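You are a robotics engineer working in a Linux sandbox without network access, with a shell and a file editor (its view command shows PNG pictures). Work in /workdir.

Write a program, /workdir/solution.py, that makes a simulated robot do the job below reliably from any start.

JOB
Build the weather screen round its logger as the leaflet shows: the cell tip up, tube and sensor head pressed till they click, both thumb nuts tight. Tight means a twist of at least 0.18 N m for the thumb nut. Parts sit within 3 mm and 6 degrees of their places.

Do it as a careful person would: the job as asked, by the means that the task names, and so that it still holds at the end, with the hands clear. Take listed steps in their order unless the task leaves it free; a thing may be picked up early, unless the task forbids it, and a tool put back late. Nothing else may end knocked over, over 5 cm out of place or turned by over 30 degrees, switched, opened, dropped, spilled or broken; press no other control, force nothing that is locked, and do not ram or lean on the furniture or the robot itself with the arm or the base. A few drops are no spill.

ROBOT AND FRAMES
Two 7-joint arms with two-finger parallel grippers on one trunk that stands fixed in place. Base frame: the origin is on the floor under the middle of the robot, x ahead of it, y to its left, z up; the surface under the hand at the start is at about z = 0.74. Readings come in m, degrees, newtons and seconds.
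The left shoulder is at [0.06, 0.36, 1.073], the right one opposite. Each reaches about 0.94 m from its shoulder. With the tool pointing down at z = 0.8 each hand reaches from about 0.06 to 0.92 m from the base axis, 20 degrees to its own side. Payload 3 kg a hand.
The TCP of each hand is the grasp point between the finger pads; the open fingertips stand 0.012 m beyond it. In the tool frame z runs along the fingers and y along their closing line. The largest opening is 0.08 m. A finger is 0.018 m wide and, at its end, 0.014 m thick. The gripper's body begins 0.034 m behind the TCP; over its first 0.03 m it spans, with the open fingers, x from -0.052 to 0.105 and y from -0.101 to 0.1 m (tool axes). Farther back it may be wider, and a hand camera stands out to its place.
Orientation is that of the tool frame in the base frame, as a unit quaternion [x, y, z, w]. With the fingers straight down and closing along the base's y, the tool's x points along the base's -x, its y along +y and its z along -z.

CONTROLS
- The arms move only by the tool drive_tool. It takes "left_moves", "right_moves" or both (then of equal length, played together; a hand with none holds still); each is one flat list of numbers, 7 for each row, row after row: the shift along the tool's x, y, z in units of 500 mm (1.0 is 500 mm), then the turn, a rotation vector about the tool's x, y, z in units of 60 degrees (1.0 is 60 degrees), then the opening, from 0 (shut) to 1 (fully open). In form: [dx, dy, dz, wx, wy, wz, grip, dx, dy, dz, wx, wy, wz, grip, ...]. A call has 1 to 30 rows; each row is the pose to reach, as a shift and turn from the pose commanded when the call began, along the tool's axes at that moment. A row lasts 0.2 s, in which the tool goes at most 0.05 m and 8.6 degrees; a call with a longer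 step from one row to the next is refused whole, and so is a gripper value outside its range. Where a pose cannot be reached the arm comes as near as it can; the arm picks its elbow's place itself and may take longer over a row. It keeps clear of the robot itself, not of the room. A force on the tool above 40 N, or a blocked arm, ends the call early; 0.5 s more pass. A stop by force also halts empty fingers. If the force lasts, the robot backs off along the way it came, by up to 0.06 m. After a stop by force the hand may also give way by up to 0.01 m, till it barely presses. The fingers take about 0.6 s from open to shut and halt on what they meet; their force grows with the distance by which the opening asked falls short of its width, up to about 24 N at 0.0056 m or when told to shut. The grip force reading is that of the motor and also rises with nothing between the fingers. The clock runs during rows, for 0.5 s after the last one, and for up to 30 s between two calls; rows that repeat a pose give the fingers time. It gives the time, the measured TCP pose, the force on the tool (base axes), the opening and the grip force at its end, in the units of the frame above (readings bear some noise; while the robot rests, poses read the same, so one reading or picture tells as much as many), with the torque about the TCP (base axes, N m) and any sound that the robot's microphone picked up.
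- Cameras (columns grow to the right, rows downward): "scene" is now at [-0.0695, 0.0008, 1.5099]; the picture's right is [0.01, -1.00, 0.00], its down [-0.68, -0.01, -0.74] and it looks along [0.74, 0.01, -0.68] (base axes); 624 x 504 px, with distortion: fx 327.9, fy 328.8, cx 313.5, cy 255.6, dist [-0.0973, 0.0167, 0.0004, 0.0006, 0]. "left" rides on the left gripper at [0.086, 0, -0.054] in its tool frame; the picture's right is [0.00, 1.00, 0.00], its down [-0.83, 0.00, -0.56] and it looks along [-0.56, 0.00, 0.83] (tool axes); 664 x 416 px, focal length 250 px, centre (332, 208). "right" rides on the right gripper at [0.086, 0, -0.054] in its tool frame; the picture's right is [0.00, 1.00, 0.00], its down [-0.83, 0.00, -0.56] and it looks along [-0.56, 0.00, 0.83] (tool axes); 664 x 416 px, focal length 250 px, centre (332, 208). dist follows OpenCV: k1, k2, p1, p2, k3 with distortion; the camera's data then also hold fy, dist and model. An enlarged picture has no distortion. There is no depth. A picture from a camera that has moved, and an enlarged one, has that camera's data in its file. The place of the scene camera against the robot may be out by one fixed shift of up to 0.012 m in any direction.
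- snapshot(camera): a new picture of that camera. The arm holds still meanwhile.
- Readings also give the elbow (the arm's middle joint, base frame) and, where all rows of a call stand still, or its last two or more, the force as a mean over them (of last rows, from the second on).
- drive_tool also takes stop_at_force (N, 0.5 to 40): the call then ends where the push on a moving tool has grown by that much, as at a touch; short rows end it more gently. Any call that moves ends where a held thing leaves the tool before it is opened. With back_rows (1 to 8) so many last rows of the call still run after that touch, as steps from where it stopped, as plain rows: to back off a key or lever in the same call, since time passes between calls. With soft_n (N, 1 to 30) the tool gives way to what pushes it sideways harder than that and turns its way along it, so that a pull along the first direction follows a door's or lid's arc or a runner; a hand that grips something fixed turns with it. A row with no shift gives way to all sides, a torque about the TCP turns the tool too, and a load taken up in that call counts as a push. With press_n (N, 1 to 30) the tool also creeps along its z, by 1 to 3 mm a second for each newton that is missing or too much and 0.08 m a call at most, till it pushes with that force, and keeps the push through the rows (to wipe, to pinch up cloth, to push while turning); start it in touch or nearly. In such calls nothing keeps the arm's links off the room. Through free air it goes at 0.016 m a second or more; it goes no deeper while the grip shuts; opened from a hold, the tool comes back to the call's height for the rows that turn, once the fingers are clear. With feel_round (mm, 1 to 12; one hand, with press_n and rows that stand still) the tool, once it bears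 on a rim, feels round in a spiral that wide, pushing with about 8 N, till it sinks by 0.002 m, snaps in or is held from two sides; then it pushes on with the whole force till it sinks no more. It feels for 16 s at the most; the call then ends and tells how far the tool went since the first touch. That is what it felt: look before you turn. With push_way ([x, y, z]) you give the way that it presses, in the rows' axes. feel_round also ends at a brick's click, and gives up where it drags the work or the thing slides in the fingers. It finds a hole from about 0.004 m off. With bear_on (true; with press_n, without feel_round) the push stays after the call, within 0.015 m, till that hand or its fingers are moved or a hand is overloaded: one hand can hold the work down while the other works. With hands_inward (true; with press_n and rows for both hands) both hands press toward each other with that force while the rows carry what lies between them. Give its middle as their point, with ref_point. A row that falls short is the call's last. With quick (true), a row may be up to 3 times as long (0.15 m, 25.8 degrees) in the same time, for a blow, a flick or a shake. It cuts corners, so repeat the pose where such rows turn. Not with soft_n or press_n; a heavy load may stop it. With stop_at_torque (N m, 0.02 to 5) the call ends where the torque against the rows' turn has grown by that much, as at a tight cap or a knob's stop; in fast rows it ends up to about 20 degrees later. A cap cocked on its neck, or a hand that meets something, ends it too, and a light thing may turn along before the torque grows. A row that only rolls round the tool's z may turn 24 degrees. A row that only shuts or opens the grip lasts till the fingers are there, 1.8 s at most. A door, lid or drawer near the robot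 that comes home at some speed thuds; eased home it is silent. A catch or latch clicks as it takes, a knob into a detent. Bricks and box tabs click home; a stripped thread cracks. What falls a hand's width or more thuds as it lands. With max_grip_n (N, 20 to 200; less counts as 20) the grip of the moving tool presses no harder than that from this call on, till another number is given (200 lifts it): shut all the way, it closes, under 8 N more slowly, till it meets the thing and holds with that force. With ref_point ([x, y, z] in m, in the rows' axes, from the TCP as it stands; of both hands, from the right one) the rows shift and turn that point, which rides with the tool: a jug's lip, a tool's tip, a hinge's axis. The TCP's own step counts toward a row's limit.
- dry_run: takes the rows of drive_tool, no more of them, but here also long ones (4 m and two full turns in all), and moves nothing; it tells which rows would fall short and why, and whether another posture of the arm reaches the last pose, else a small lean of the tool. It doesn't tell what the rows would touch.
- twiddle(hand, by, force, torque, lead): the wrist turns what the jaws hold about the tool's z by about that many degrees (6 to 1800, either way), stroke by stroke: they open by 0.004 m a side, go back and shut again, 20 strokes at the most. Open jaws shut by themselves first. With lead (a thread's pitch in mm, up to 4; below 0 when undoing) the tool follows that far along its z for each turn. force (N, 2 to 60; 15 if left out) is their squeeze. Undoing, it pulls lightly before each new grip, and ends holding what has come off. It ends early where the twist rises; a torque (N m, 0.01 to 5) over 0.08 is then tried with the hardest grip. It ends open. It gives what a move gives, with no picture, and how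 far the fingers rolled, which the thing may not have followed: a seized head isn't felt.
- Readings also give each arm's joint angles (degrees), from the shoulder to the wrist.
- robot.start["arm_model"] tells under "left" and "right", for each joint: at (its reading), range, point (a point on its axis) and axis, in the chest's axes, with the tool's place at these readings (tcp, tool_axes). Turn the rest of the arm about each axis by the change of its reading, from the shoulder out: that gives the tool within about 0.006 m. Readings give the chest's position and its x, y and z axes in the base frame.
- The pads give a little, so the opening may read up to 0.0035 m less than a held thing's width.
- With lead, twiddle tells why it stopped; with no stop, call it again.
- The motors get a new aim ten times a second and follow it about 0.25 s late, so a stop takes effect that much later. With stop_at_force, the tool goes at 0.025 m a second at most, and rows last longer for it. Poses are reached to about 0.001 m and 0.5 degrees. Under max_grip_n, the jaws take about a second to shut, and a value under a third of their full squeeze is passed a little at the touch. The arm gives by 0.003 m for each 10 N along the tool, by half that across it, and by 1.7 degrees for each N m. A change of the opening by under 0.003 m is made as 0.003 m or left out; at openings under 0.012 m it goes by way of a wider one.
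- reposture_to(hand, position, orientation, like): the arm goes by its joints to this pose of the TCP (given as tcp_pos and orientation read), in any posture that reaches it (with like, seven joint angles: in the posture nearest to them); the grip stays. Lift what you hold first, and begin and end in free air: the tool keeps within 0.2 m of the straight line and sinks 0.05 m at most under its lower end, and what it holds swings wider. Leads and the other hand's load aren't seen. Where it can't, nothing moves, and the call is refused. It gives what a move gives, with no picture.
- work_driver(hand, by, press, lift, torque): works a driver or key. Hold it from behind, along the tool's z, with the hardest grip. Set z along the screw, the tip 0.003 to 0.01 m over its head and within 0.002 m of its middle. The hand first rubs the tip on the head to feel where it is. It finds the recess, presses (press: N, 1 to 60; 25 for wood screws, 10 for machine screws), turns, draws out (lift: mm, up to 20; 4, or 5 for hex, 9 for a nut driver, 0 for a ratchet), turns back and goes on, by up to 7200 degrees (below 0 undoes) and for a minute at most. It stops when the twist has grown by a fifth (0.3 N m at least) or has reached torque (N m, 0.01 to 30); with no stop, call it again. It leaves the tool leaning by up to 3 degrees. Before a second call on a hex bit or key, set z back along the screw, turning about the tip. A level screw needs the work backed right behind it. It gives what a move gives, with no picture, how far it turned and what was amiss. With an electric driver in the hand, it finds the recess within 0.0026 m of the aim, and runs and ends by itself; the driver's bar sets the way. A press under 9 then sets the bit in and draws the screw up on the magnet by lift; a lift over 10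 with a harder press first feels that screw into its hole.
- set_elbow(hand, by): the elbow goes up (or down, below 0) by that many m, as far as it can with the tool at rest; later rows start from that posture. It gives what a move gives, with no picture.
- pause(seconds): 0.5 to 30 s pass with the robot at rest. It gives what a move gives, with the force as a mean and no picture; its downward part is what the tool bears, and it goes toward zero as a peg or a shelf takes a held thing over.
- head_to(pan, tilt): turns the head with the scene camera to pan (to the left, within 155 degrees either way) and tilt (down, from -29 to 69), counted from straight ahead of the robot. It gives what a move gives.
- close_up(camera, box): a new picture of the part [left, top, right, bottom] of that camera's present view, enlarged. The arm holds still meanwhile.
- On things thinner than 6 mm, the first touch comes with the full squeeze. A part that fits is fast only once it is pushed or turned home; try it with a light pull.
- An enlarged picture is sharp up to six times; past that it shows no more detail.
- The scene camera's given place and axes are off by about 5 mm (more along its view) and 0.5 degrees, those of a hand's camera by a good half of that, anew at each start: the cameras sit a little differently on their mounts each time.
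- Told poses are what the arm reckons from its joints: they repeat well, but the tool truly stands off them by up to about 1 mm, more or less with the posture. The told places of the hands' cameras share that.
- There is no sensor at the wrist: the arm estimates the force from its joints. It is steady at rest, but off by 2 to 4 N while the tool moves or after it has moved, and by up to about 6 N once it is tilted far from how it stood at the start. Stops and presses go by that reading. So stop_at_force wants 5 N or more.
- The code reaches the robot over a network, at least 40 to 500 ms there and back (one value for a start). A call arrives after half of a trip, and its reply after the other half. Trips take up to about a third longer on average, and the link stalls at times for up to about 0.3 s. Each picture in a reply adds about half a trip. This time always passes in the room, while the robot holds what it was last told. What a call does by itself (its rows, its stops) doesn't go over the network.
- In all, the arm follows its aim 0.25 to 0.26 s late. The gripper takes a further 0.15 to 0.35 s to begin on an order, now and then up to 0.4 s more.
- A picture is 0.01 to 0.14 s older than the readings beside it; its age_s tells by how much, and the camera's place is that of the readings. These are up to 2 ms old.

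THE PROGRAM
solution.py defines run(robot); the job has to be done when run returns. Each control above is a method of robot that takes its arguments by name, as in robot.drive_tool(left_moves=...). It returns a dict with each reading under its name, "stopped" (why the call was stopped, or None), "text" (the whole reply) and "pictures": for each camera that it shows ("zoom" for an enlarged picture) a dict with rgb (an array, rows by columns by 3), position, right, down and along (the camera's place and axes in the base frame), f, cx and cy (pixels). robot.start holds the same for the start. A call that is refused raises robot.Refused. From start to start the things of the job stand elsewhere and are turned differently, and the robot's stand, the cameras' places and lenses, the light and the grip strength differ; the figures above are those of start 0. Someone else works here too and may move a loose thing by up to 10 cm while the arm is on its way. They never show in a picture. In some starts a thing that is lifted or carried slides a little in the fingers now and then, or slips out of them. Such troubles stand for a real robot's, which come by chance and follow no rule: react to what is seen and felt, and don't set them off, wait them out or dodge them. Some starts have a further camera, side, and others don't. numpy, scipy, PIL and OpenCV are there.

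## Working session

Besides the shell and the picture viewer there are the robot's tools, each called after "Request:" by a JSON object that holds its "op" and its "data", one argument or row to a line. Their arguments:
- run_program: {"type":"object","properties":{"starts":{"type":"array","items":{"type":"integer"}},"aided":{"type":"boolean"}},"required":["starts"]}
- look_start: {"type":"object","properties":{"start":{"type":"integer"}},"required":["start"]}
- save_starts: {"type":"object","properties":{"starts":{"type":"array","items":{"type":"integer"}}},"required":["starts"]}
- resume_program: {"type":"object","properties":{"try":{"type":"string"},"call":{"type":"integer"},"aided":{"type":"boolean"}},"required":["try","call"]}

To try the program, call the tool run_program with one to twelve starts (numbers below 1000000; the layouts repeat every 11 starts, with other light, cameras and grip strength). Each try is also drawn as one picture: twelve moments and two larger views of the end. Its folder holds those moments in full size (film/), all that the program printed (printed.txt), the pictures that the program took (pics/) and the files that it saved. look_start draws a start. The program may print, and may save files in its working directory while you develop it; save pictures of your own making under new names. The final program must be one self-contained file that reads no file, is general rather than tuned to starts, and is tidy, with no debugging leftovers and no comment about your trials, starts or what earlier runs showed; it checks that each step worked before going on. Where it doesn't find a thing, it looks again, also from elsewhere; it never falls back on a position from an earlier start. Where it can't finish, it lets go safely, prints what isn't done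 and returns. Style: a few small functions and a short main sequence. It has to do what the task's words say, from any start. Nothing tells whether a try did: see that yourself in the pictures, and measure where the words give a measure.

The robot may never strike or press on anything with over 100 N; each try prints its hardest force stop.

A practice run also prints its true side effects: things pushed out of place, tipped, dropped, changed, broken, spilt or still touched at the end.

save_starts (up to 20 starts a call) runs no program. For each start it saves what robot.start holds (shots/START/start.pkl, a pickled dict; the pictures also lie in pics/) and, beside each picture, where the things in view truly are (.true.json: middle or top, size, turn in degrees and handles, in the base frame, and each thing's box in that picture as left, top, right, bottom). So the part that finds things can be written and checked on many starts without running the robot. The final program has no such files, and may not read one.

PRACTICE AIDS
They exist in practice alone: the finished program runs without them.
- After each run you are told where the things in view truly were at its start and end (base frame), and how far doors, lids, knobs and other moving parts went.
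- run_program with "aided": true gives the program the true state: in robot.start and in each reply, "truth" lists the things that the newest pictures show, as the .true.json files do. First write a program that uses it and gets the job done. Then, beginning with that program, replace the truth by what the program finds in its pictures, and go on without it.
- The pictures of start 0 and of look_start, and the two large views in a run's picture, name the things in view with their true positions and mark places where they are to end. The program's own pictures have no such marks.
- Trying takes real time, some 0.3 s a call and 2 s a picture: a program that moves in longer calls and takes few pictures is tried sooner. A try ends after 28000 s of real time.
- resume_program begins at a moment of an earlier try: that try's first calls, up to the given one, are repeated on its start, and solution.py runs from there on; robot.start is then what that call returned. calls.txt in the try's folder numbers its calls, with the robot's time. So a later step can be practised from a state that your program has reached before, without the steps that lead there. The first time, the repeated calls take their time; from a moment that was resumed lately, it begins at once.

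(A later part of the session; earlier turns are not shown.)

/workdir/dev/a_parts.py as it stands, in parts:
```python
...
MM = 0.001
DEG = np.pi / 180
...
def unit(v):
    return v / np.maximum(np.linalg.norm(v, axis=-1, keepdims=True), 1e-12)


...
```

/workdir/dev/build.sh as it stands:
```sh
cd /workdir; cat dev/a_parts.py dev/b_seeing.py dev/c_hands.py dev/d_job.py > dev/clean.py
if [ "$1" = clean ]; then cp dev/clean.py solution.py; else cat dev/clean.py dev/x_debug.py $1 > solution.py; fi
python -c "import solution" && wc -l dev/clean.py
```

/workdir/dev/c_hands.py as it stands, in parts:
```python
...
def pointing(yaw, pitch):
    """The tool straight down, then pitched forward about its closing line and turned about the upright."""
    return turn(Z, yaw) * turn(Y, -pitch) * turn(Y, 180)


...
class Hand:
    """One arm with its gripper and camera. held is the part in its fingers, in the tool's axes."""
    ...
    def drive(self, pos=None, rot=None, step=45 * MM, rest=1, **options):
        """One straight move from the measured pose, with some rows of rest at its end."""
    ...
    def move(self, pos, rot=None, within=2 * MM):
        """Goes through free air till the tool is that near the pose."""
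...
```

```bash
cd /workdir && cat dev/x_debug.py dev/load.py dev/show.py
```

```text
# ======== dev-only logging
import pickle as _pk, time as _tm, traceback as _tb, sys as _sys, os as _os
_LOG = []; _VIEWS = []; _FITS = []; _T = [0.0]
np.set_printoptions(precision=1, suppress=True, linewidth=200)
def _say(*a):
    _LOG.append(f'{_T[0]:6.1f} ' + ' '.join(str(x) for x in a))
def _desc(t):
    return f'{t.kind} {t.pos * 1000} tilt {t.axis[:2] / DEG} yaw {t.yaw:.1f}'
def _wrap(owner, name, after=None, before=None):
    f = owner[name] if isinstance(owner, dict) else getattr(owner, name)
    def g(*a, **k):
        if before: before(*a, **k)
        r = f(*a, **k)
        if after: after(r, *a, **k)
        return r
    owner.__setitem__(name, g) if isinstance(owner, dict) else setattr(owner, name, g)
_N = [0]
def _read(r, hand, reply):
    _T[0] = reply['t']
    extra = [l[:150] for l in reply['text'].split('\n') if l.startswith(('heard', 'stopped', 'fingers rolled', 'felt'))]
    if reply['stopped'] or extra: _say('   #%d' % _N[0], hand.side, hand.pos * 1000, 'w %.1f' % (hand.width * 1000), 'F', reply[hand.side + '_ft_force'], extra or reply['stopped'][:150])
_wrap(Hand, 'read', _read)
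def _look(v, job, hand, point, field):
    v.no = len(_VIEWS); pic = dict(v.picture); pic['rgb'] = cv2.imencode('.png', pic['rgb'])[1]
    _VIEWS.append(dict(side=hand.side, picture=pic, mount=hand.mount.copy(), hands=v.hands, white=hand.white, call=_N[0]))
_wrap(Job, 'look', _look)
def _pack(t):
    names = {id(s): n for n, s in SOLIDS.items()}
    return (t.kind, t.pos.copy(), t.rot.as_quat(), [(names.get(id(s), 'rod'), at) for s, at in t.pieces])
def _refine(r, views, thing, slack, others=(), axes=None):
    f = _sys._getframe(2); names = []
    while f: names.append(f.f_code.co_name); f = f.f_back
    if 'parts_in' in names or 'calibrate' in names: return
    why = [n for n in names if n not in ('g', 'run', '<listcomp>')][0]
    _FITS.append(dict(why=why, views=[(v.no, v.eye.copy(), v.axes.copy()) for v in views], thing=_pack(r[0]), start=_pack(thing), others=[_pack(o) for o in others], q=r[1]))
    _say(f'  fit{len(_FITS) - 1} v{[v.no for v in views]} {why} q={r[1]:.2f}', _desc(r[0]))
_wrap(globals(), 'refine', _refine)
_wrap(Job, 'calibrate', lambda r, job, hand: _say('calibrated', hand.side, hand.mount * 1000, _desc(job.base), hand.white * 100))
_wrap(Job, 'survey', lambda r, job, hand, spot: _say('survey', hand.side, spot, ' '.join(f'{t.kind}({t.pos[0]*1000:.0f},{t.pos[1]*1000:.0f},{t.pos[2]*1000:.0f})' for t in job.loose)))
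def _yp(rot): return '(%.0f,%.0f)' % (heading(-rot.apply(X)), np.arcsin(-rot.apply(X)[2]) / DEG)
_wrap(Job, 'plan', lambda r, job, part, step: _say(' plan', _desc(part), r and (r[0].side, _yp(r[1]), _yp(r[2]))))
def _state(job, step):
    _say('STEP', LEAFLET.index(step), step, 'call', _N[0])
    _STATES[_N[0]] = dict(step=LEAFLET.index(step), base=_pack(job.base), loose=[_pack(t) for t in job.loose], hands=[(h.mount, h.white, h.eye, h.gaze, h.opening) for h in job.hands])
_STATES = {}
_wrap(Job, 'fit', before=_state)
_wrap(Job, 'tighten', before=_state)
_B = [None]
_wrap(Job, 'sight', lambda r, job, hand: _say('  sight: shift', (hand.part.pos - _B[0].pos) * 1000, 'in base', job.base.local(hand.part.pos) * 1000, 'dyaw %.1f' % half_turn(hand.part.yaw - job.base.yaw), 'w %.1f' % (hand.width * 1000)), lambda job, hand: _B.__setitem__(0, hand.part))
_wrap(Hand, 'lower', lambda r, hand, by, *a, **k: _say(f'  lower {by * 1000:.1f} -> {r * 1000:.1f}'))
_wrap(Job, 'height_of', lambda r, *a: _say('  height', r if r is None else round(r * 1000, 1)))
Setback.__init__ = lambda self, *a: _say('SETBACK', *a, 'call', _N[0])
class _Counting:
    def __init__(self, robot): self._r = robot
    def __getattr__(self, name):
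        f = getattr(self._r, name)
        if name in ('start', 'Refused'): return f
        def g(**k):
            _N[0] += 1
            return f(**k)
        return g
_run = run
def run(robot):
    t0 = _tm.process_time()
    try:
        _run(_Counting(robot))
    except Exception:
        _say(_tb.format_exc()); print(_tb.format_exc()[-500:])
    finally:
        open('log.txt', 'w').write('\n'.join(_LOG))
        _pk.dump(dict(views=_VIEWS, fits=_FITS, states=_STATES), open('log.pkl', 'wb'))
        print('cpu %.0f' % (_tm.process_time() - t0), [l[7:] for l in _LOG if 'SETBACK' in l][:12])
for f in ('a_parts', 'b_seeing', 'c_hands', 'd_job'): exec(compile(open(f'/workdir/dev/{f}.py').read(), f, 'exec'))
import pickle, json, glob, time, sys, os
np.set_printoptions(precision=1, suppress=True, linewidth=200)
def overlay(view, things, others=(), sc=1, boxes=False):
    im = cv2.resize(view.picture['rgb'][..., ::-1], None, fx=sc, fy=sc, interpolation=cv2.INTER_CUBIC).copy()
    if boxes:
        for pos, rot, bs in view.hands:
            for b in bs:
                c = pos + rot.apply(np.array(list(itertools.product(*b.T))))
                if ((c - view.eye) @ view.axes[:, 2]).min() > 0.01:
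                    cv2.polylines(im, [cv2.convexHull((view.project(c) * sc).astype(np.int32))], True, (255, 128, 0), 1)
    for k, t in enumerate(things):
        local, n = outline(view, t, list(others) + [o for o in things if o is not t])
        for u, v in view.project(t.world(local)):
            cv2.circle(im, (int(((u + .5) * sc - .5) * 16), int(((v + .5) * sc - .5) * 16)), 14, (0, 160, 0) if t.kind == 'base' else (0, 0, 255), -1, cv2.LINE_AA, 4)
    return cv2.rotate(im, cv2.ROTATE_180)
def label(im, text):
    cv2.rectangle(im, (0, 0), (len(text) * 9, 16), (0, 0, 0), -1); cv2.putText(im, text, (2, 12), 0, 0.45, (0, 255, 255), 1); return im
def sheet(ims, out, cols=3, sc=1):
    H, W = int(416 * sc), int(664 * sc)
    ims = [cv2.resize(i, (W, H), interpolation=cv2.INTER_AREA) for i in ims]
    while len(ims) % cols: ims.append(ims[0] * 0)
    cv2.imwrite(out, np.vstack([np.hstack(ims[i:i + cols]) for i in range(0, len(ims), cols)]))
def unpack(t):
    return Thing(t[0], t[1], Rot.from_quat(t[2]), [(SOLIDS.get(n, ROD), at) for n, at in t[3]])
_cache = {}
def load(run):
    if run not in _cache: _cache[run] = pickle.load(open(glob.glob(f'/workdir/runs/{run}*')[0] + '/log.pkl', 'rb'))
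    return _cache[run]
def view_no(run, no, eye=None, axes=None):
    e = load(run)['views'][no]; pic = dict(e['picture']); pic['rgb'] = cv2.imdecode(pic['rgb'], 1)
    v = View(pic, e['mount'], e['hands'], e['white']); v.no = no
    if eye is not None: v.eye, v.axes = eye, axes
    return v
def fit_no(run, k):
    f = load(run)['fits'][k]
    return [view_no(run, *v) for v in f['views']], unpack(f['thing']), [unpack(o) for o in f['others']], f
exec(open('/workdir/dev/load.py').read())
# show.py run cols scale fitK.. | vK..
run_, cols, sc = sys.argv[1], int(sys.argv[2]), float(sys.argv[3]); ims = []
for a in sys.argv[4:]:
    if a[0] == 'v': ims.append(label(overlay(view_no(run_, int(a[1:])), []), a)); continue
    views, t, others, f = fit_no(run_, int(a))
    for v in views: ims.append(label(overlay(v, [t] + [o for o in others if o.kind == 'base' and f['why'] != 'standing'], others), f"{a} v{v.no} {f['why']} {t.kind} q={f['q']:.2f}"))
sheet(ims, '/workdir/tmp/a.png', cols, sc)
```

```bash
cd /workdir && cat runs/013_start22/log.txt | cut -c1-200
```

```text
   5.0   fit0 v[0] standing q=0.43 base [767.8 -22.9 738.5] tilt [0. 0.] yaw 0.0
   5.0   fit1 v[0] standing q=0.86 base [767.3 -22.9 739.3] tilt [0. 0.] yaw -73.1
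   5.0   fit2 v[0] standing q=0.14 base [653.3 150.4 739.8] tilt [0. 0.] yaw 0.0
   5.0   fit3 v[0] standing q=0.14 base [653.4 150.6 739.5] tilt [0. 0.] yaw -19.8
   5.0   fit4 v[0] standing q=0.23 base [807.9 138.3 736.7] tilt [0. 0.] yaw 0.0
   5.0   fit5 v[0] standing q=0.24 base [807.9 138.8 736.2] tilt [0. 0.] yaw -113.7
   5.0   fit6 v[0] standing q=0.11 base [ 792.4 -176.9  740.2] tilt [0. 0.] yaw 0.0
   5.0   fit7 v[0] standing q=0.10 base [ 791.8 -176.8  740.8] tilt [0. 0.] yaw -57.5
  23.5 calibrated right [ 0.9 -1.7 -2.6  0.8  2.7  4.4] base [763.5 -22.4 740.6] tilt [0. 0.] yaw -74.4 [-2.8  0.  -2. ]
  27.4 survey right (0.66, 0.3) spacer(655,-172,749) head(788,-419,750) spacer(666,-373,749) spacer(658,-222,749) cell(770,-360,748) spacer(660,-272,749) spacer(663,-322,749) spacer(607,-225,749) spac
  32.2 survey right (0.87, 0.3) spacer(655,-172,749) spacer(666,-373,749) spacer(658,-222,749) spacer(660,-272,749) spacer(663,-322,749) spacer(607,-225,749) spacer(604,-175,749) spacer(610,-275,749) 
  56.0 calibrated left [ 1.2  0.8 -1.1 -0.2  3.2 -0.4] base [763.8 -22.7 739.6] tilt [0. 0.] yaw -74.5 [-3.8  0.  -0.1]
  60.1 survey left (0.66, 0.3) spacer(655,-172,749) spacer(666,-373,749) spacer(658,-222,749) spacer(660,-272,749) spacer(663,-322,749) spacer(607,-225,749) spacer(604,-175,749) spacer(610,-275,749) s
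  65.1 survey left (0.87, 0.3) spacer(655,-172,749) spacer(666,-373,749) spacer(658,-222,749) spacer(660,-272,749) spacer(663,-322,749) spacer(607,-225,749) spacer(604,-175,749) spacer(610,-275,749) s
  65.1 STEP 0 Step(kind='spacer', x=-43, home=31.0, mouth=136.5) call 40
  65.1  plan spacer [ 654.5 -172.   749. ] tilt [0. 0.] yaw 0.0 ('right', '(-0,15)', '(32,15)')
  73.9   fit8 v[15] standing q=0.89 spacer [ 652.  -172.3  750.1] tilt [0. 0.] yaw 0.0
  77.7   lower 21.2 -> 21.3
  86.0   fit9 v[16] aligned q=0.62 base [766.6 -19.2 737. ] tilt [ 0.2 -0.1] yaw -74.7
  86.0   fit10 v[17] aligned q=0.80 base [763.9 -22.8 738.7] tilt [-0.2  0. ] yaw -74.6
  86.0   fit11 v[16, 17] sight q=0.72 spacer [750.3  16.2 892.7] tilt [-2.2 -1.4] yaw 32.3
  86.0   sight: shift [-3.  -2.5  2.8] in base [-41.2  -2.6 153.1] dyaw -73.2 w 12.5
  97.8   fit12 v[18] aligned q=0.89 base [762.6 -22.2 739.5] tilt [ 0.1 -0.2] yaw -74.4
  97.8   fit13 v[19] aligned q=0.83 base [764.3 -23.1 739.8] tilt [ 0.  -0.1] yaw -74.7
  97.8   fit14 v[18, 19] sight q=0.76 spacer [756.6  21.9 876.7] tilt [-0.3  0.4] yaw 32.8
  97.8   sight: shift [ 4.3  2.8 -2.9] in base [-44.9   5.  137.1] dyaw -72.6 w 12.5
 104.1   fit15 v[20] aligned q=0.67 base [766.9 -19.5 736.9] tilt [0.1 0. ] yaw -74.8
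 104.1   fit16 v[21] aligned q=0.81 base [764.3 -23.  739.8] tilt [ 0.  -0.1] yaw -74.7
 104.1   fit17 v[20, 21] sight q=0.83 spacer [747.6  15.4 882.3] tilt [-0.  -0.2] yaw 32.9
 104.1   sight: shift [-4.5 -3.   2.3] in base [-41.1  -5.4 142.7] dyaw -72.6 w 12.5
 110.4   fit18 v[22] aligned q=0.76 base [766.2 -19.4 737.2] tilt [ 0.2 -0.2] yaw -74.7
 110.4   fit19 v[23] aligned q=0.78 base [764.3 -23.1 739.7] tilt [ 0.  -0.1] yaw -74.7
 110.4   fit20 v[22, 23] sight q=0.89 spacer [753.1  19.6 878.7] tilt [-0. -0.] yaw 33.3
 110.4   sight: shift [ 0.7  0.8 -0.5] in base [-43.7   1.  139. ] dyaw -72.1 w 12.5
 112.6   fit21 v[24] aligned q=0.67 base [763.8 -21.2 738.9] tilt [ 0.2 -0.2] yaw -74.5
 112.6   fit22 v[25] aligned q=0.80 base [764.3 -23.1 739.8] tilt [ 0.  -0.1] yaw -74.7
 112.6   fit23 v[24, 25] sight q=0.89 spacer [754.8  20.4 878. ] tilt [ 0.3 -0.5] yaw 33.2
 112.6   sight: shift [ 2.6  2.  -1.8] in base [-43.9   2.9 138.3] dyaw -72.3 w 12.5
 115.4   lower 6.8 -> 1.0
 119.4   fit24 v[26] aligned q=0.81 base [762.8 -22.2 740. ] tilt [ 0.1 -0.2] yaw -74.4
 119.4   fit25 v[27] aligned q=0.88 base [763.8 -22.7 738.6] tilt [-0.2  0. ] yaw -74.5
 119.4   fit26 v[26, 27] sight q=0.88 spacer [753.7  19.6 888.9] tilt [0.6 0.3] yaw 32.2
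 119.4   sight: shift [ 1.3  0.4 -0.9] in base [-43.5   1.6 149.2] dyaw -73.3 w 12.5
 127.0   fit27 v[28] aligned q=0.71 base [768.  -18.8 739.7] tilt [ 0.2 -0. ] yaw -75.0
 127.0   fit28 v[29] aligned q=0.81 base [764.3 -23.1 739.8] tilt [ 0.1 -0.2] yaw -74.7
 127.0   fit29 v[28, 29] sight q=0.28 spacer [749.4  17.9 878.1] tilt [-3.9 -3.5] yaw 31.9
 127.0 SETBACK the spacer does not sit right in the fingers call 91
```

```bash
cd /workdir && grep -n "STEP" runs/013_start25/log.txt; tail -n 90 runs/013_start25/log.txt | cut -c1-200
```

```text
15:  59.7 STEP 0 Step(kind='spacer', x=-43, home=31.0, mouth=136.5) call 41
33:  87.8 STEP 1 Step(kind='spacer', x=43, home=31.0, mouth=136.5) call 63
63: 123.7 STEP 2 Step(kind='ring', x=0, home=35.0, mouth=124.3) call 99
81: 155.6 STEP 3 Step(kind='spacer', x=-43, home=49.3, mouth=136.5) call 124
98: 187.2 STEP 4 Step(kind='spacer', x=43, home=49.3, mouth=136.5) call 150
123: 223.1 STEP 5 Step(kind='ring', x=0, home=53.3, mouth=124.3) call 184
141: 258.4 STEP 6 Step(kind='spacer', x=-43, home=67.6, mouth=136.5) call 212
162: 296.1 STEP 7 Step(kind='spacer', x=43, home=67.6, mouth=136.5) call 244
179: 324.6 STEP 8 Step(kind='ring', x=0, home=71.6, mouth=124.3) call 268
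205: 369.9 STEP 9 Step(kind='spacer', x=-43, home=85.9, mouth=136.5) call 306
234: 418.2 STEP 10 Step(kind='spacer', x=43, home=85.9, mouth=136.5) call 350
251: 447.7 STEP 11 Step(kind='ring', x=0, home=89.9, mouth=124.3) call 374
 411.5   fit131 v[94, 95] sight q=0.76 spacer [774.2  23.9 880.9] tilt [0.1 0.9] yaw 40.2
 411.5   sight: shift [-0.1 -0.4  0.1] in base [-42.1   0.  140.5] dyaw -43.1 w 12.4
 414.0   lower 9.0 -> 9.1
 415.8   lower 14.9 -> 14.9
 418.2   fit132 v[96] aligned q=0.67 base [770.2 -18.1 740.3] tilt [-0.1 -0.2] yaw -97.0
 418.2   fit133 v[96] height_of q=0.83 spacer [774.5  24.5 826.1] tilt [-0.7  0.4] yaw -96.7
 418.2   height -0.2
 418.2 STEP 10 Step(kind='spacer', x=43, home=85.9, mouth=136.5) call 350
 418.2  plan spacer [ 617.1 -310.6  749. ] tilt [0. 0.] yaw 0.0 ('right', '(-8,15)', '(24,15)')
 423.0   fit134 v[97] standing q=0.88 spacer [ 615.8 -310.7  749.9] tilt [0. 0.] yaw 0.0
 426.3   lower 21.5 -> 21.6
 434.1   fit135 v[98] aligned q=0.60 base [770.2 -18.1 740.6] tilt [-0.3 -0.1] yaw -96.5
 434.1   fit136 v[99] aligned q=0.75 base [770.2 -18.5 740.2] tilt [-0.3  0. ] yaw -96.9
 434.1   fit137 v[98, 99] sight q=0.88 spacer [764.9 -59.8 890.6] tilt [-0. -2.] yaw 31.7
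 434.1   sight: shift [ 0.   0.3 -0.2] in base [ 42.1   0.5 150.1] dyaw -51.6 w 12.6
 440.5   fit138 v[100] aligned q=0.60 base [769.7 -18.3 741.1] tilt [-0.1  0. ] yaw -96.6
 440.5   fit139 v[101] aligned q=0.71 base [769.5 -17.7 740.7] tilt [-0.3 -0. ] yaw -96.7
 440.5   fit140 v[100, 101] sight q=0.91 spacer [764.6 -60.6 880.5] tilt [-0.8 -0.2] yaw 32.0
 440.5   sight: shift [ 0.2  0.3 -0.3] in base [ 43.    0.3 140. ] dyaw -51.3 w 12.6
 443.0   lower 8.5 -> 8.5
 445.0   lower 15.0 -> 15.0
 447.7   fit141 v[102] aligned q=0.64 base [770.5 -18.3 740.1] tilt [-0.1 -0.1] yaw -96.7
 447.7   fit142 v[102] height_of q=0.96 spacer [764.6 -61.1 826.4] tilt [-1.1  1.1] yaw -96.7
 447.7   height 0.0
 447.7 STEP 11 Step(kind='ring', x=0, home=89.9, mouth=124.3) call 374
 447.7  plan ring [856.1 366.3 739.5] tilt [0. 0.] yaw -94.3 ('left', '(-40,15)', '(-42,15)')
 456.1   fit143 v[103] standing q=0.76 ring [854.9 366.8 740.8] tilt [0. 0.] yaw -94.3
 456.1   fit144 v[103] standing q=0.76 ring [854.8 366.8 740.9] tilt [0. 0.] yaw -94.2
 460.3   lower 15.7 -> 15.7
 468.9   fit145 v[104] aligned q=0.85 base [770.  -17.5 740. ] tilt [-0.1  0. ] yaw -96.9
 468.9   fit146 v[105] aligned q=0.79 base [770.  -17.8 741. ] tilt [-0.   0.1] yaw -96.6
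 468.9   fit147 v[104, 105] sight q=0.62 ring [769.6 -18.  891. ] tilt [ 0.  -0.3] yaw -97.0
 468.9   sight: shift [ 0.5 -0.2 -0.1] in base [  0.    0.3 150.5] dyaw -0.3 w 56.3
 472.1   fit148 v[106] aligned q=0.78 base [769.9 -17.7 739.8] tilt [-0.  0.] yaw -96.7
 472.1   fit149 v[107] aligned q=0.83 base [771.1 -17.  740.6] tilt [-0.2 -0.1] yaw -96.4
 472.1   fit150 v[106, 107] sight q=0.61 ring [768.9 -18.7 868.9] tilt [ 0.1 -0.1] yaw -95.2
 472.1   sight: shift [-0.2 -0.7  0.4] in base [  0.8  -0.3 128.4] dyaw 1.5 w 55.4
 477.7   fit151 v[108] aligned q=0.76 base [770.  -17.6 739.8] tilt [-0.1 -0. ] yaw -96.7
 477.7   fit152 v[109] aligned q=0.83 base [771.2 -17.  740.5] tilt [-0.2 -0.1] yaw -96.4
 477.7   fit153 v[108, 109] sight q=0.60 ring [769.2 -18.2 868.4] tilt [ 0.1 -0. ] yaw -94.4
 477.7   sight: shift [0.1 0.2 0.1] in base [  0.3  -0.1 127.9] dyaw 2.2 w 55.4
 480.6   lower 8.6 -> 3.0
 484.2   fit154 v[110] aligned q=0.69 base [770.1 -17.5 740. ] tilt [-0. -0.] yaw -96.7
 484.2   fit155 v[111] aligned q=0.80 base [770.  -17.8 741. ] tilt [-0.   0.1] yaw -96.6
 484.2   fit156 v[110, 111] sight q=0.54 ring [768.5 -17.1 890.1] tilt [ 0.1 -0.1] yaw -96.6
 484.2   sight: shift [-0.1 -0.1 -0.2] in base [ -0.7  -0.9 149.6] dyaw 0.0 w 55.4
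 490.9   fit157 v[112] aligned q=0.81 base [770.1 -17.7 739.8] tilt [-0.1 -0.1] yaw -96.7
 490.9   fit158 v[113] aligned q=0.84 base [771.2 -16.9 740.5] tilt [-0.2 -0.1] yaw -96.4
 490.9   fit159 v[112, 113] sight q=0.60 ring [769.9 -17.1 868.3] tilt [ 0.2 -0.4] yaw -96.5
 490.9   sight: shift [ 0.5  0.4 -0.3] in base [ -0.9   0.5 127.8] dyaw 0.2 w 55.4
 496.5   fit160 v[114] aligned q=0.73 base [769.9 -17.6 739.7] tilt [-0.1 -0. ] yaw -96.7
 496.5   fit161 v[115] aligned q=0.82 base [770.6 -17.2 740.8] tilt [-0.1 -0. ] yaw -96.5
 496.5   fit162 v[114, 115] sight q=0.59 ring [769.8 -18.3 868.1] tilt [ 0.2 -0.4] yaw -96.7
 496.5   sight: shift [ 0.   0.  -0.2] in base [  0.3   0.6 127.6] dyaw -0.0 w 55.4
 502.1   fit163 v[116] aligned q=0.75 base [770.5 -17.5 739.8] tilt [-0.1  0. ] yaw -96.7
 502.1   fit164 v[117] aligned q=0.84 base [771.2 -16.9 740.5] tilt [-0.2 -0.1] yaw -96.4
 502.1   fit165 v[116, 117] sight q=0.61 ring [768.7 -17.6 868.5] tilt [-0.3  0.1] yaw -96.5
 502.1   sight: shift [-0.5 -0.3  0.7] in base [ -0.2  -0.7 128. ] dyaw 0.1 w 55.4
 507.8   fit166 v[118] aligned q=0.70 base [770.2 -17.5 739.5] tilt [-0.1 -0.1] yaw -96.7
 507.8   fit167 v[119] aligned q=0.85 base [771.2 -16.9 740.5] tilt [-0.2 -0.1] yaw -96.4
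 507.8   fit168 v[118, 119] sight q=0.61 ring [770.1 -16.9 867.7] tilt [-0.  0.] yaw -96.3
 507.8   sight: shift [ 0.6  0.3 -0.6] in base [ -1.1   0.7 127.2] dyaw 0.3 w 55.4
 510.6   lower 7.9 -> 3.1
 514.2   fit169 v[120] aligned q=0.69 base [770.  -17.6 739.9] tilt [0. 0.] yaw -96.6
 514.2   fit170 v[121] aligned q=0.79 base [770.8 -17.3 740.5] tilt [-0.1  0. ] yaw -96.5
 514.2   fit171 v[120, 121] sight q=0.69 ring [768.8 -18.  892. ] tilt [-0.  0.] yaw -96.6
 514.2   sight: shift [-0.7 -0.3  0.4] in base [  0.1  -0.5 151.5] dyaw 0.1 w 55.4
 520.9   fit172 v[122] aligned q=0.71 base [770.  -17.5 739.9] tilt [-0.1 -0. ] yaw -96.7
 520.9   fit173 v[123] aligned q=0.85 base [771.1 -16.9 740.5] tilt [-0.2 -0.1] yaw -96.4
 520.9   fit174 v[122, 123] sight q=0.56 ring [769.4 -18.1 868.8] tilt [ 0.1 -0. ] yaw -96.9
 520.9   sight: shift [ 0.2 -0.2 -0.1] in base [  0.1   0.1 128.3] dyaw -0.2 w 55.4
 523.9   lower 9.0 -> 3.8
 527.4   fit175 v[124] aligned q=0.71 base [770.2 -17.8 740.1] tilt [-0.  0.] yaw -96.6
 527.4   fit176 v[125] aligned q=0.83 base [770.9 -17.2 740.5] tilt [-0.1  0. ] yaw -96.5
 527.4   fit177 v[124, 125] sight q=0.68 ring [769.5 -17.9 891.1] tilt [ 0.1 -0.1] yaw -96.6
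 527.4   sight: shift [-0.1  0.2 -0. ] in base [ -0.    0.2 150.6] dyaw 0.1 w 55.4
 530.6   fit178 v[126] aligned q=0.81 base [770.1 -17.6 739.9] tilt [-0.1 -0. ] yaw -96.7
 530.6   fit179 v[127] aligned q=0.82 base [770.6 -17.3 740.9] tilt [-0.1 -0. ] yaw -96.5
 530.6   fit180 v[126, 127] sight q=0.62 ring [770.  -17.4 868. ] tilt [ 0.1 -0.1] yaw -97.1
 530.6   sight: shift [ 0.5  0.3 -0.3] in base [ -0.5   0.6 127.6] dyaw -0.4 w 55.4
 536.2   fit181 v[128] aligned q=0.81 base [770.1 -17.5 739.7] tilt [-0.1 -0.1] yaw -96.7
 536.2   fit182 v[129] aligned q=0.82 base [771.1 -16.9 740.5] tilt [-0.2 -0.1] yaw -96.4
 536.2   fit183 v[128, 129] sight q=0.55 ring [768.6 -17.8 868.8] tilt [ 0.2 -0.1] yaw -96.4
 536.2   sight: shift [-0.4 -0.1  0.4] in base [  0.   -0.7 128.3] dyaw 0.3 w 55.4
 541.8   fit184 v[130] aligned q=0.79 base [770.1 -17.5 739.7] tilt [-0.1 -0. ] yaw -96.7
 541.8   fit185 v[131] aligned q=0.85 base [771.2 -16.9 740.4] tilt [-0.2 -0.1] yaw -96.4
 541.8   fit186 v[130, 131] sight q=0.59 ring [769.  -17.9 868.7] tilt [-0.3  0.2] yaw -96.9
 541.8   sight: shift [-0.1 -0.2 -0.1] in base [ -0.   -0.3 128.2] dyaw -0.2 w 55.4
 544.6   lower 8.9 -> 3.6
 547.0 SETBACK the ring did not go on call 468
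```

```bash
cd /workdir && python dev/show.py 013_start25 2 1 144 147 150 v106 171 && echo ok
```

```text
ok
```

View /workdir/tmp/a.png

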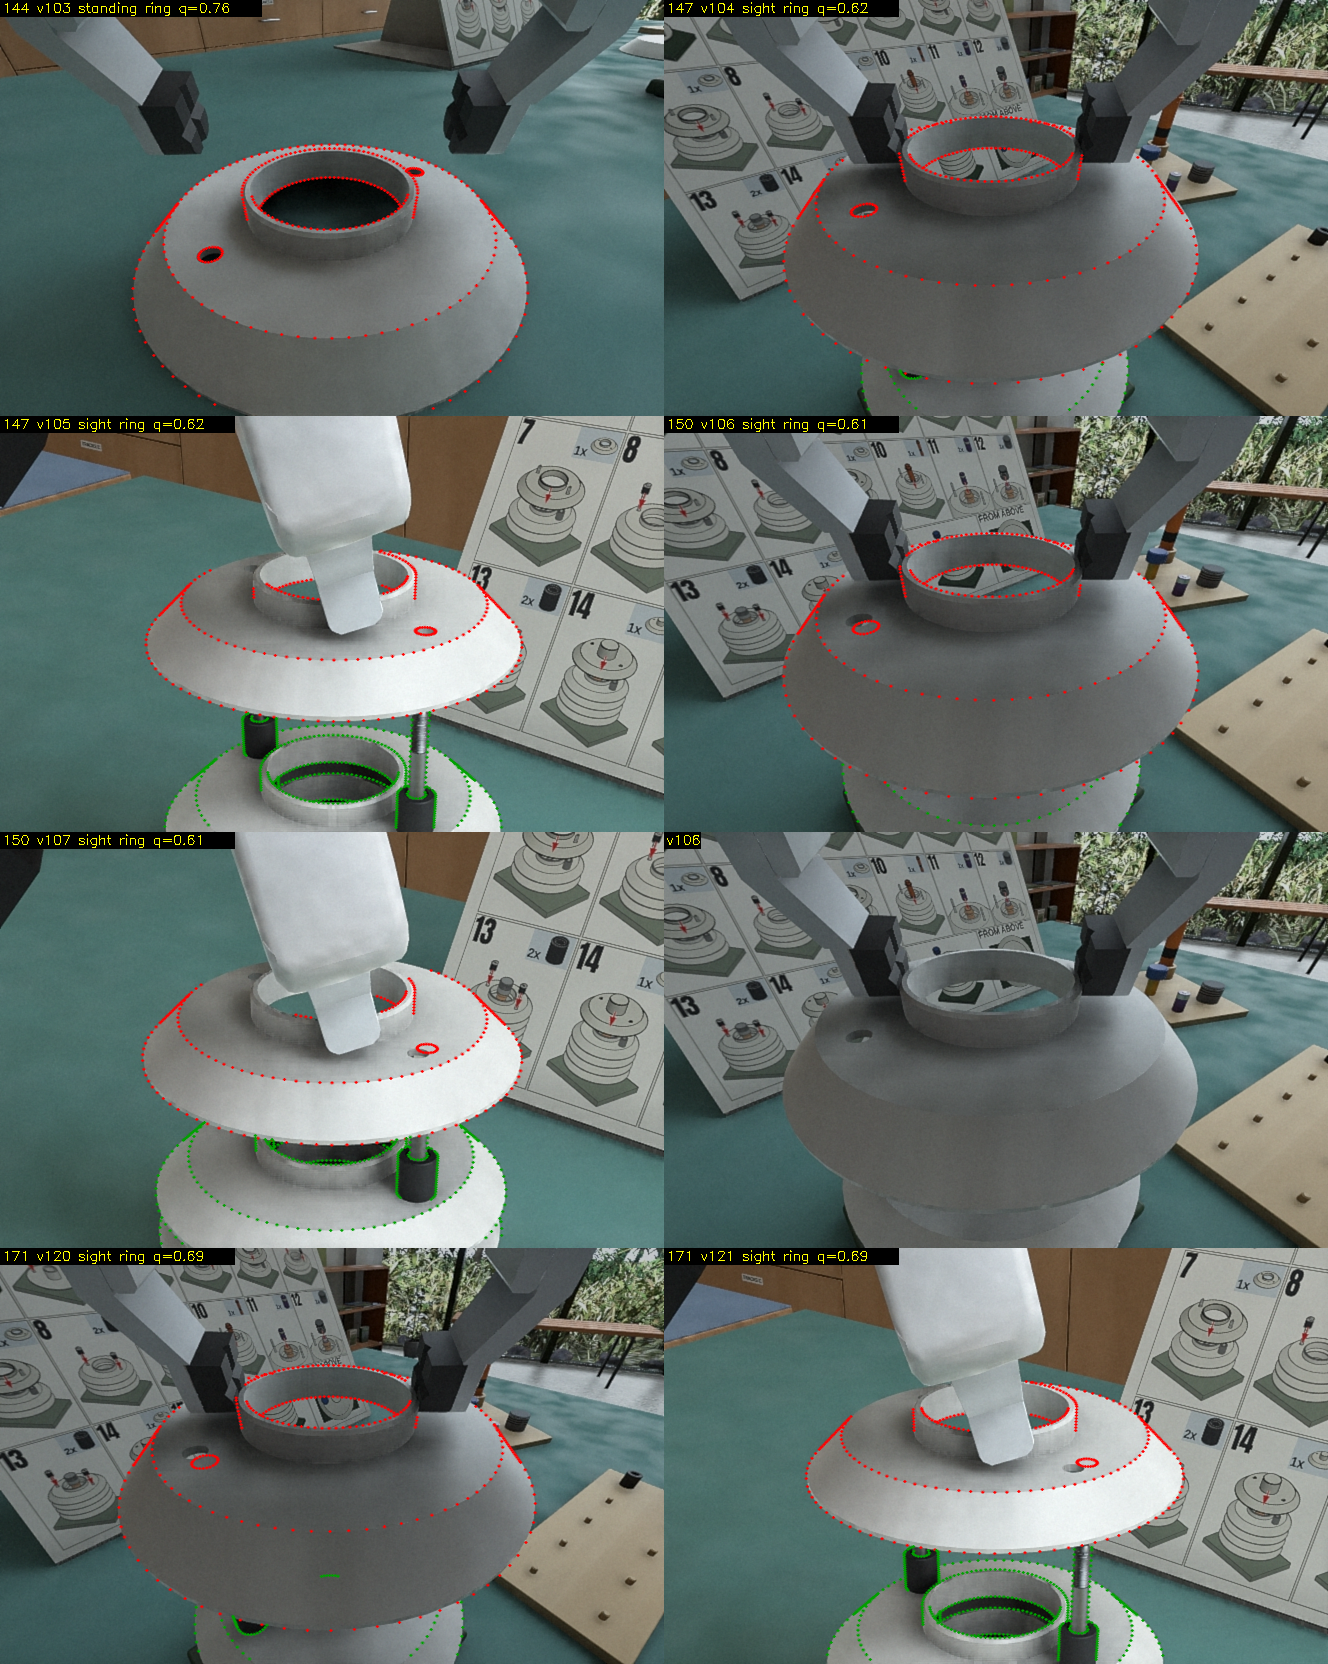

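```bash
cd /workdir && python dev/show.py 013_start22 2 1 9 12 15 18 21 27 && echo ok
```

```text
ok
```

View /workdir/tmp/a.png

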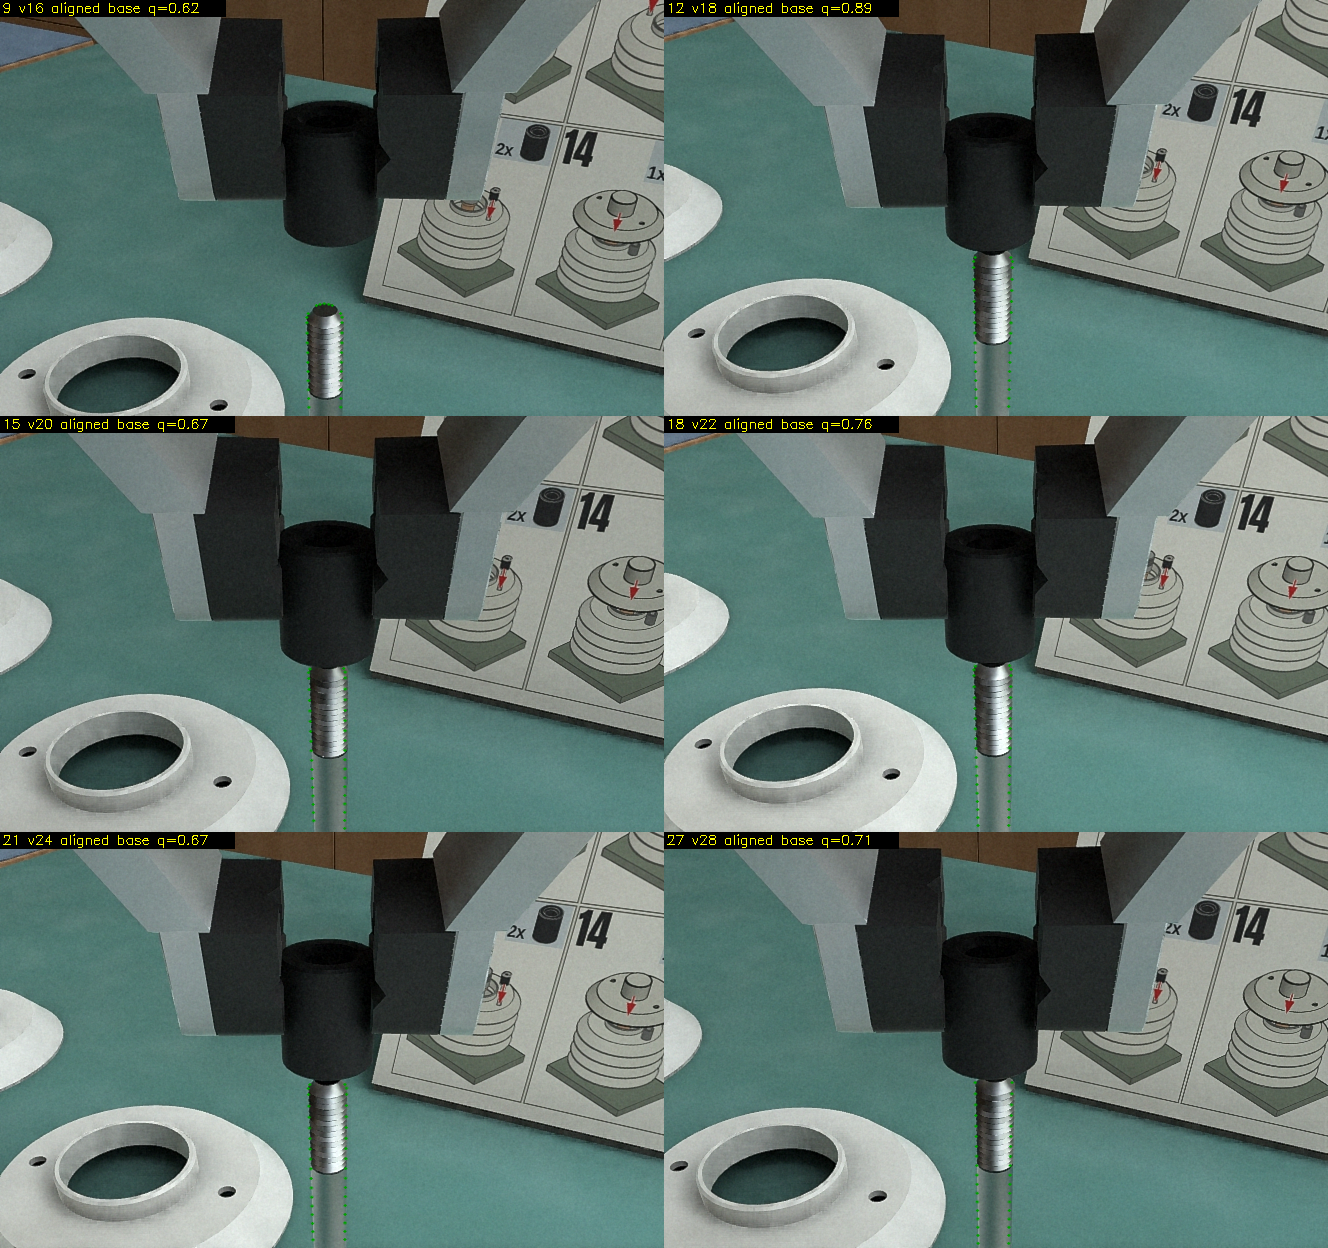

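```bash
cd /workdir && sed -n 45,70p runs/013_start22/calls.txt | cut -c1-330; ls runs/013_start22 | head
```

```text
45 75.6 s drive_tool
46 77.7 s drive_tool
47 79.1 s drive_tool
48 80.8 s drive_tool
49 82.6 s drive_tool
50 84.7 s drive_tool
51 86.0 s drive_tool
52 86.2 s close_up
53 86.6 s close_up
54 88.2 s drive_tool
55 89.5 s drive_tool
56 90.9 s drive_tool
57 92.5 s drive_tool
58 93.8 s drive_tool
59 95.2 s drive_tool
60 96.5 s drive_tool
61 97.8 s drive_tool
62 98.1 s close_up
63 98.4 s close_up
64 100.0 s drive_tool
65 101.4 s drive_tool
66 102.8 s drive_tool
67 104.1 s drive_tool
68 104.3 s close_up
69 104.7 s close_up
70 106.3 s drive_tool
calls.txt
film
film.png
log.pkl
log.txt
pics
printed.txt
solution.py
```

```bash
cd /workdir && cat > dev/e8.py <<'EOF'

def run(robot):
    h = Hand(robot, 'right')
    h.move(np.array([0.72, -0.1, 0.92]), pointing(30, 15), within=5*MM)
    rng = np.random.default_rng(0)
    for size, ang, rest in [(0.3,0,2)]*4 + [(0.6,0,2)]*4 + [(1,0,2)]*4 + [(2,0,2)]*4 + [(0.01,0.4,2)]*4 + [(0.01,1,2)]*4 + [(1,0,0)]*4+ [(10,0,2)]*4+ [(0,0,2)]*2:
        d = unit(rng.normal(size=3)) * size * MM; w = unit(rng.normal(size=3)) * ang * DEG
        p0, r0 = h.pos, h.rot
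        h.drive(h.pos + d, Rot.from_rotvec(w) * h.rot, rest=rest)
        print(size, ang, rest, np.round(d * 1000, 1), np.round((h.pos - p0 - d) * 1000, 1), np.round(w / DEG, 1), np.round((h.rot * r0.inv()).as_rotvec() / DEG - w / DEG, 1))
EOF
sh dev/build.sh dev/e8.py
```

```text
839 dev/clean.py
```

Request:
{"op": "run_program", "data": {
  "starts": [22]
}}

```text
start 22: the program ran to its end; ended at 47 s after 35 calls; force stops 0; side effects: none; picture: runs/014_start22/film.png
truly, at the start (base frame, m): screen base middle [0.764, -0.023, 0.808], turned -74.0 degrees; louvre ring middle [0.648, 0.175, 0.752], turned -85.0 degrees; louvre ring middle [0.671, 0.38, 0.752], turned -109.0 degrees; louvre ring middle [0.82, 0.162, 0.752], turned -72.0 degrees; louvre ring middle [0.86, 0.354, 0.752], turned -105.0 degrees; screen roof middle [0.806, -0.226, 0.759], turned -79.0 degrees; spacer middle [0.603, -0.176, 0.757], turned -87.0 degrees; spacer middle [0.606, -0.226, 0.757], turned -87.0 degrees; spacer middle [0.61, -0.276, 0.757], turned -87.0 degrees; spacer middle [0.613, -0.326, 0.757], turned -87.0 degrees; spacer middle [0.616, -0.375, 0.757], turned -87.0 degrees; spacer middle [0.653, -0.173, 0.757], turned -87.0 degrees; spacer middle [0.656, -0.223, 0.757], turned -87.0 degrees; spacer middle [0.659, -0.273, 0.757], turned -87.0 degrees; spacer middle [0.662, -0.323, 0.757], turned -87.0 degrees; spacer middle [0.665, -0.372, 0.757], turned -87.0 degrees
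truly, at the end (base frame, m): screen base middle [0.764, -0.023, 0.808], turned -74.0 degrees; louvre ring middle [0.648, 0.175, 0.752], turned -85.0 degrees; louvre ring middle [0.671, 0.38, 0.752], turned -109.0 degrees; louvre ring middle [0.82, 0.162, 0.752], turned -72.0 degrees; louvre ring middle [0.86, 0.354, 0.752], turned -105.0 degrees; screen roof middle [0.806, -0.226, 0.759], turned -79.0 degrees; spacer middle [0.603, -0.176, 0.757], turned -87.0 degrees; spacer middle [0.606, -0.226, 0.757], turned -87.0 degrees; spacer middle [0.61, -0.276, 0.757], turned -87.0 degrees; spacer middle [0.613, -0.326, 0.757], turned -87.0 degrees; spacer middle [0.616, -0.375, 0.757], turned -87.0 degrees; spacer middle [0.653, -0.173, 0.757], turned -87.0 degrees; spacer middle [0.659, -0.273, 0.757], turned -87.0 degrees; spacer middle [0.662, -0.323, 0.757], turned -87.0 degrees; spacer middle [0.665, -0.372, 0.757], turned -87.0 degrees; logger cell middle [0.767, -0.36, 0.761], turned -85.0 degrees
0.3 0 2 [ 0.1 -0.1  0.3] [-0.2 -0.  -0.3] [ 0. -0.  0.] [0. 0. 0.]
0.3 0 2 [ 0.2  0.2 -0.1] [-0.2 -0.2  0.1] [-0. -0.  0.] [0. 0. 0.]
0.3 0 2 [-0.3 -0.  -0.1] [0.3 0.  0.1] [-0. -0. -0.] [0. 0. 0.]
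0.3 0 2 [ 0.1  0.3 -0. ] [-0.1 -0.3  0. ] [ 0. -0.  0.] [0. 0. 0.]
0.6 0 2 [ 0.5  0.  -0.4] [ 0.2  0.2 -0.8] [-0. -0.  0.] [0. 0. 0.]
0.6 0 2 [-0.6 -0.1 -0.1] [-0.4 -0.4  0.3] [0. 0. 0.] [0. 0. 0.]
0.6 0 2 [-0.4 -0.1  0.5] [ 0.4  0.2 -0.5] [ 0. -0.  0.] [0. 0. 0.]
0.6 0 2 [0.5 0.3 0.1] [-0.5 -0.4 -0.1] [-0.  0.  0.] [0. 0. 0.]
1 0 2 [0.8 0.6 0.2] [0.  0.6 0.7] [-0. -0.  0.] [0. 0. 0.]
1 0 2 [-0.9  0.3  0.3] [-0.1 -0.4 -0.2] [ 0. -0. -0.] [0. 0. 0.]
1 0 2 [-0.2 -0.5  0.8] [0.2 0.5 0.1] [-0.  0. -0.] [0. 0. 0.]
1 0 2 [0.7 0.6 0.3] [ 0.4 -0.4 -0.5] [-0.  0.  0.] [0. 0. 0.]
2 0 2 [ 0.9 -0.6  1.7] [-0.2  0.7  0.7] [-0. -0.  0.] [0. 0. 0.]
2 0 2 [0.  2.  0.2] [ 0.1 -0.6 -0.3] [-0. -0. -0.] [0. 0. 0.]
2 0 2 [-1.7  0.8  0.8] [-0.   0.4  0. ] [ 0. -0.  0.] [0. 0. 0.]
2 0 2 [-0.3  1.9 -0.5] [ 0.  -0.2 -0.5] [-0.  0.  0.] [0. 0. 0.]
0.01 0.4 2 [ 0. -0. -0.] [0.1 0.1 0.2] [-0.3  0.1  0.2] [-0.3 -0.3  0.3]
0.01 0.4 2 [-0. -0.  0.] [ 0.  -0.1  0.1] [-0.3 -0.2  0.2] [ 0.4  0.3 -0. ]
0.01 0.4 2 [-0.  0. -0.] [0.  0.2 0. ] [ 0.2 -0.1  0.3] [-0.1 -0.2  0. ]
0.01 0.4 2 [ 0. -0.  0.] [-0.   0.  -0.1] [0.2 0.2 0.3] [-0.2 -0.2 -0.3]
0.01 1 2 [0. 0. 0.] [-0.  -0.3 -0. ] [-0.9 -0.1 -0.5] [ 0.3 -0.1  0.4]
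0.01 1 2 [-0.  0. -0.] [ 0.  -0.2  0. ] [-0.7 -0.7  0.2] [ 0.   0.2 -0.3]
0.01 1 2 [ 0.  0. -0.] [-0.1 -0.   0. ] [0.5 0.7 0.5] [-0.1 -0.1  0. ]
0.01 1 2 [-0.  0.  0.] [0.  0.2 0.3] [0.6 0.5 0.6] [-0.1 -0.1  0. ]
1 0 0 [ 0.2 -0.2 -1. ] [-0.3  0.2 -0.1] [-0. -0.  0.] [-0.1  0.1 -0. ]
1 0 0 [-0.3  0.1 -0.9] [ 0.5 -0.2 -0.1] [-0. -0. -0.] [0. 0. 0.]
1 0 0 [ 0.2 -0.1 -1. ] [-0.2  0.2 -0.1] [-0.  0. -0.] [0. 0. 0.]
1 0 0 [-0.3 -0.1  1. ] [0.1 0.1 0.1] [-0.  0. -0.] [ 0.1 -0.1  0. ]
10 0 2 [7.6 4.2 4.9] [-0.5 -0.4 -0.6] [0. 0. 0.] [-0.1  0.1 -0. ]
10 0 2 [ 3.8 -0.9 -9.2] [0.3 0.  0.2] [ 0. -0. -0.] [ 0.1 -0.1  0. ]
10 0 2 [-1.7 -8.5  5. ] [-0.3  0.4 -0.2] [-0. -0.  0.] [0. 0. 0.]
10 0 2 [-3.2  9.2  2.3] [-0.1 -0.1  0.5] [-0. -0. -0.] [0. 0. 0.]
0 0 2 [ 0. -0. -0.] [ 0.  -0.1  0. ] [ 0. -0. -0.] [0. 0. 0.]
0 0 2 [-0.  0. -0.] [0. 0. 0.] [-0. -0.  0.] [0. 0. 0.]
```

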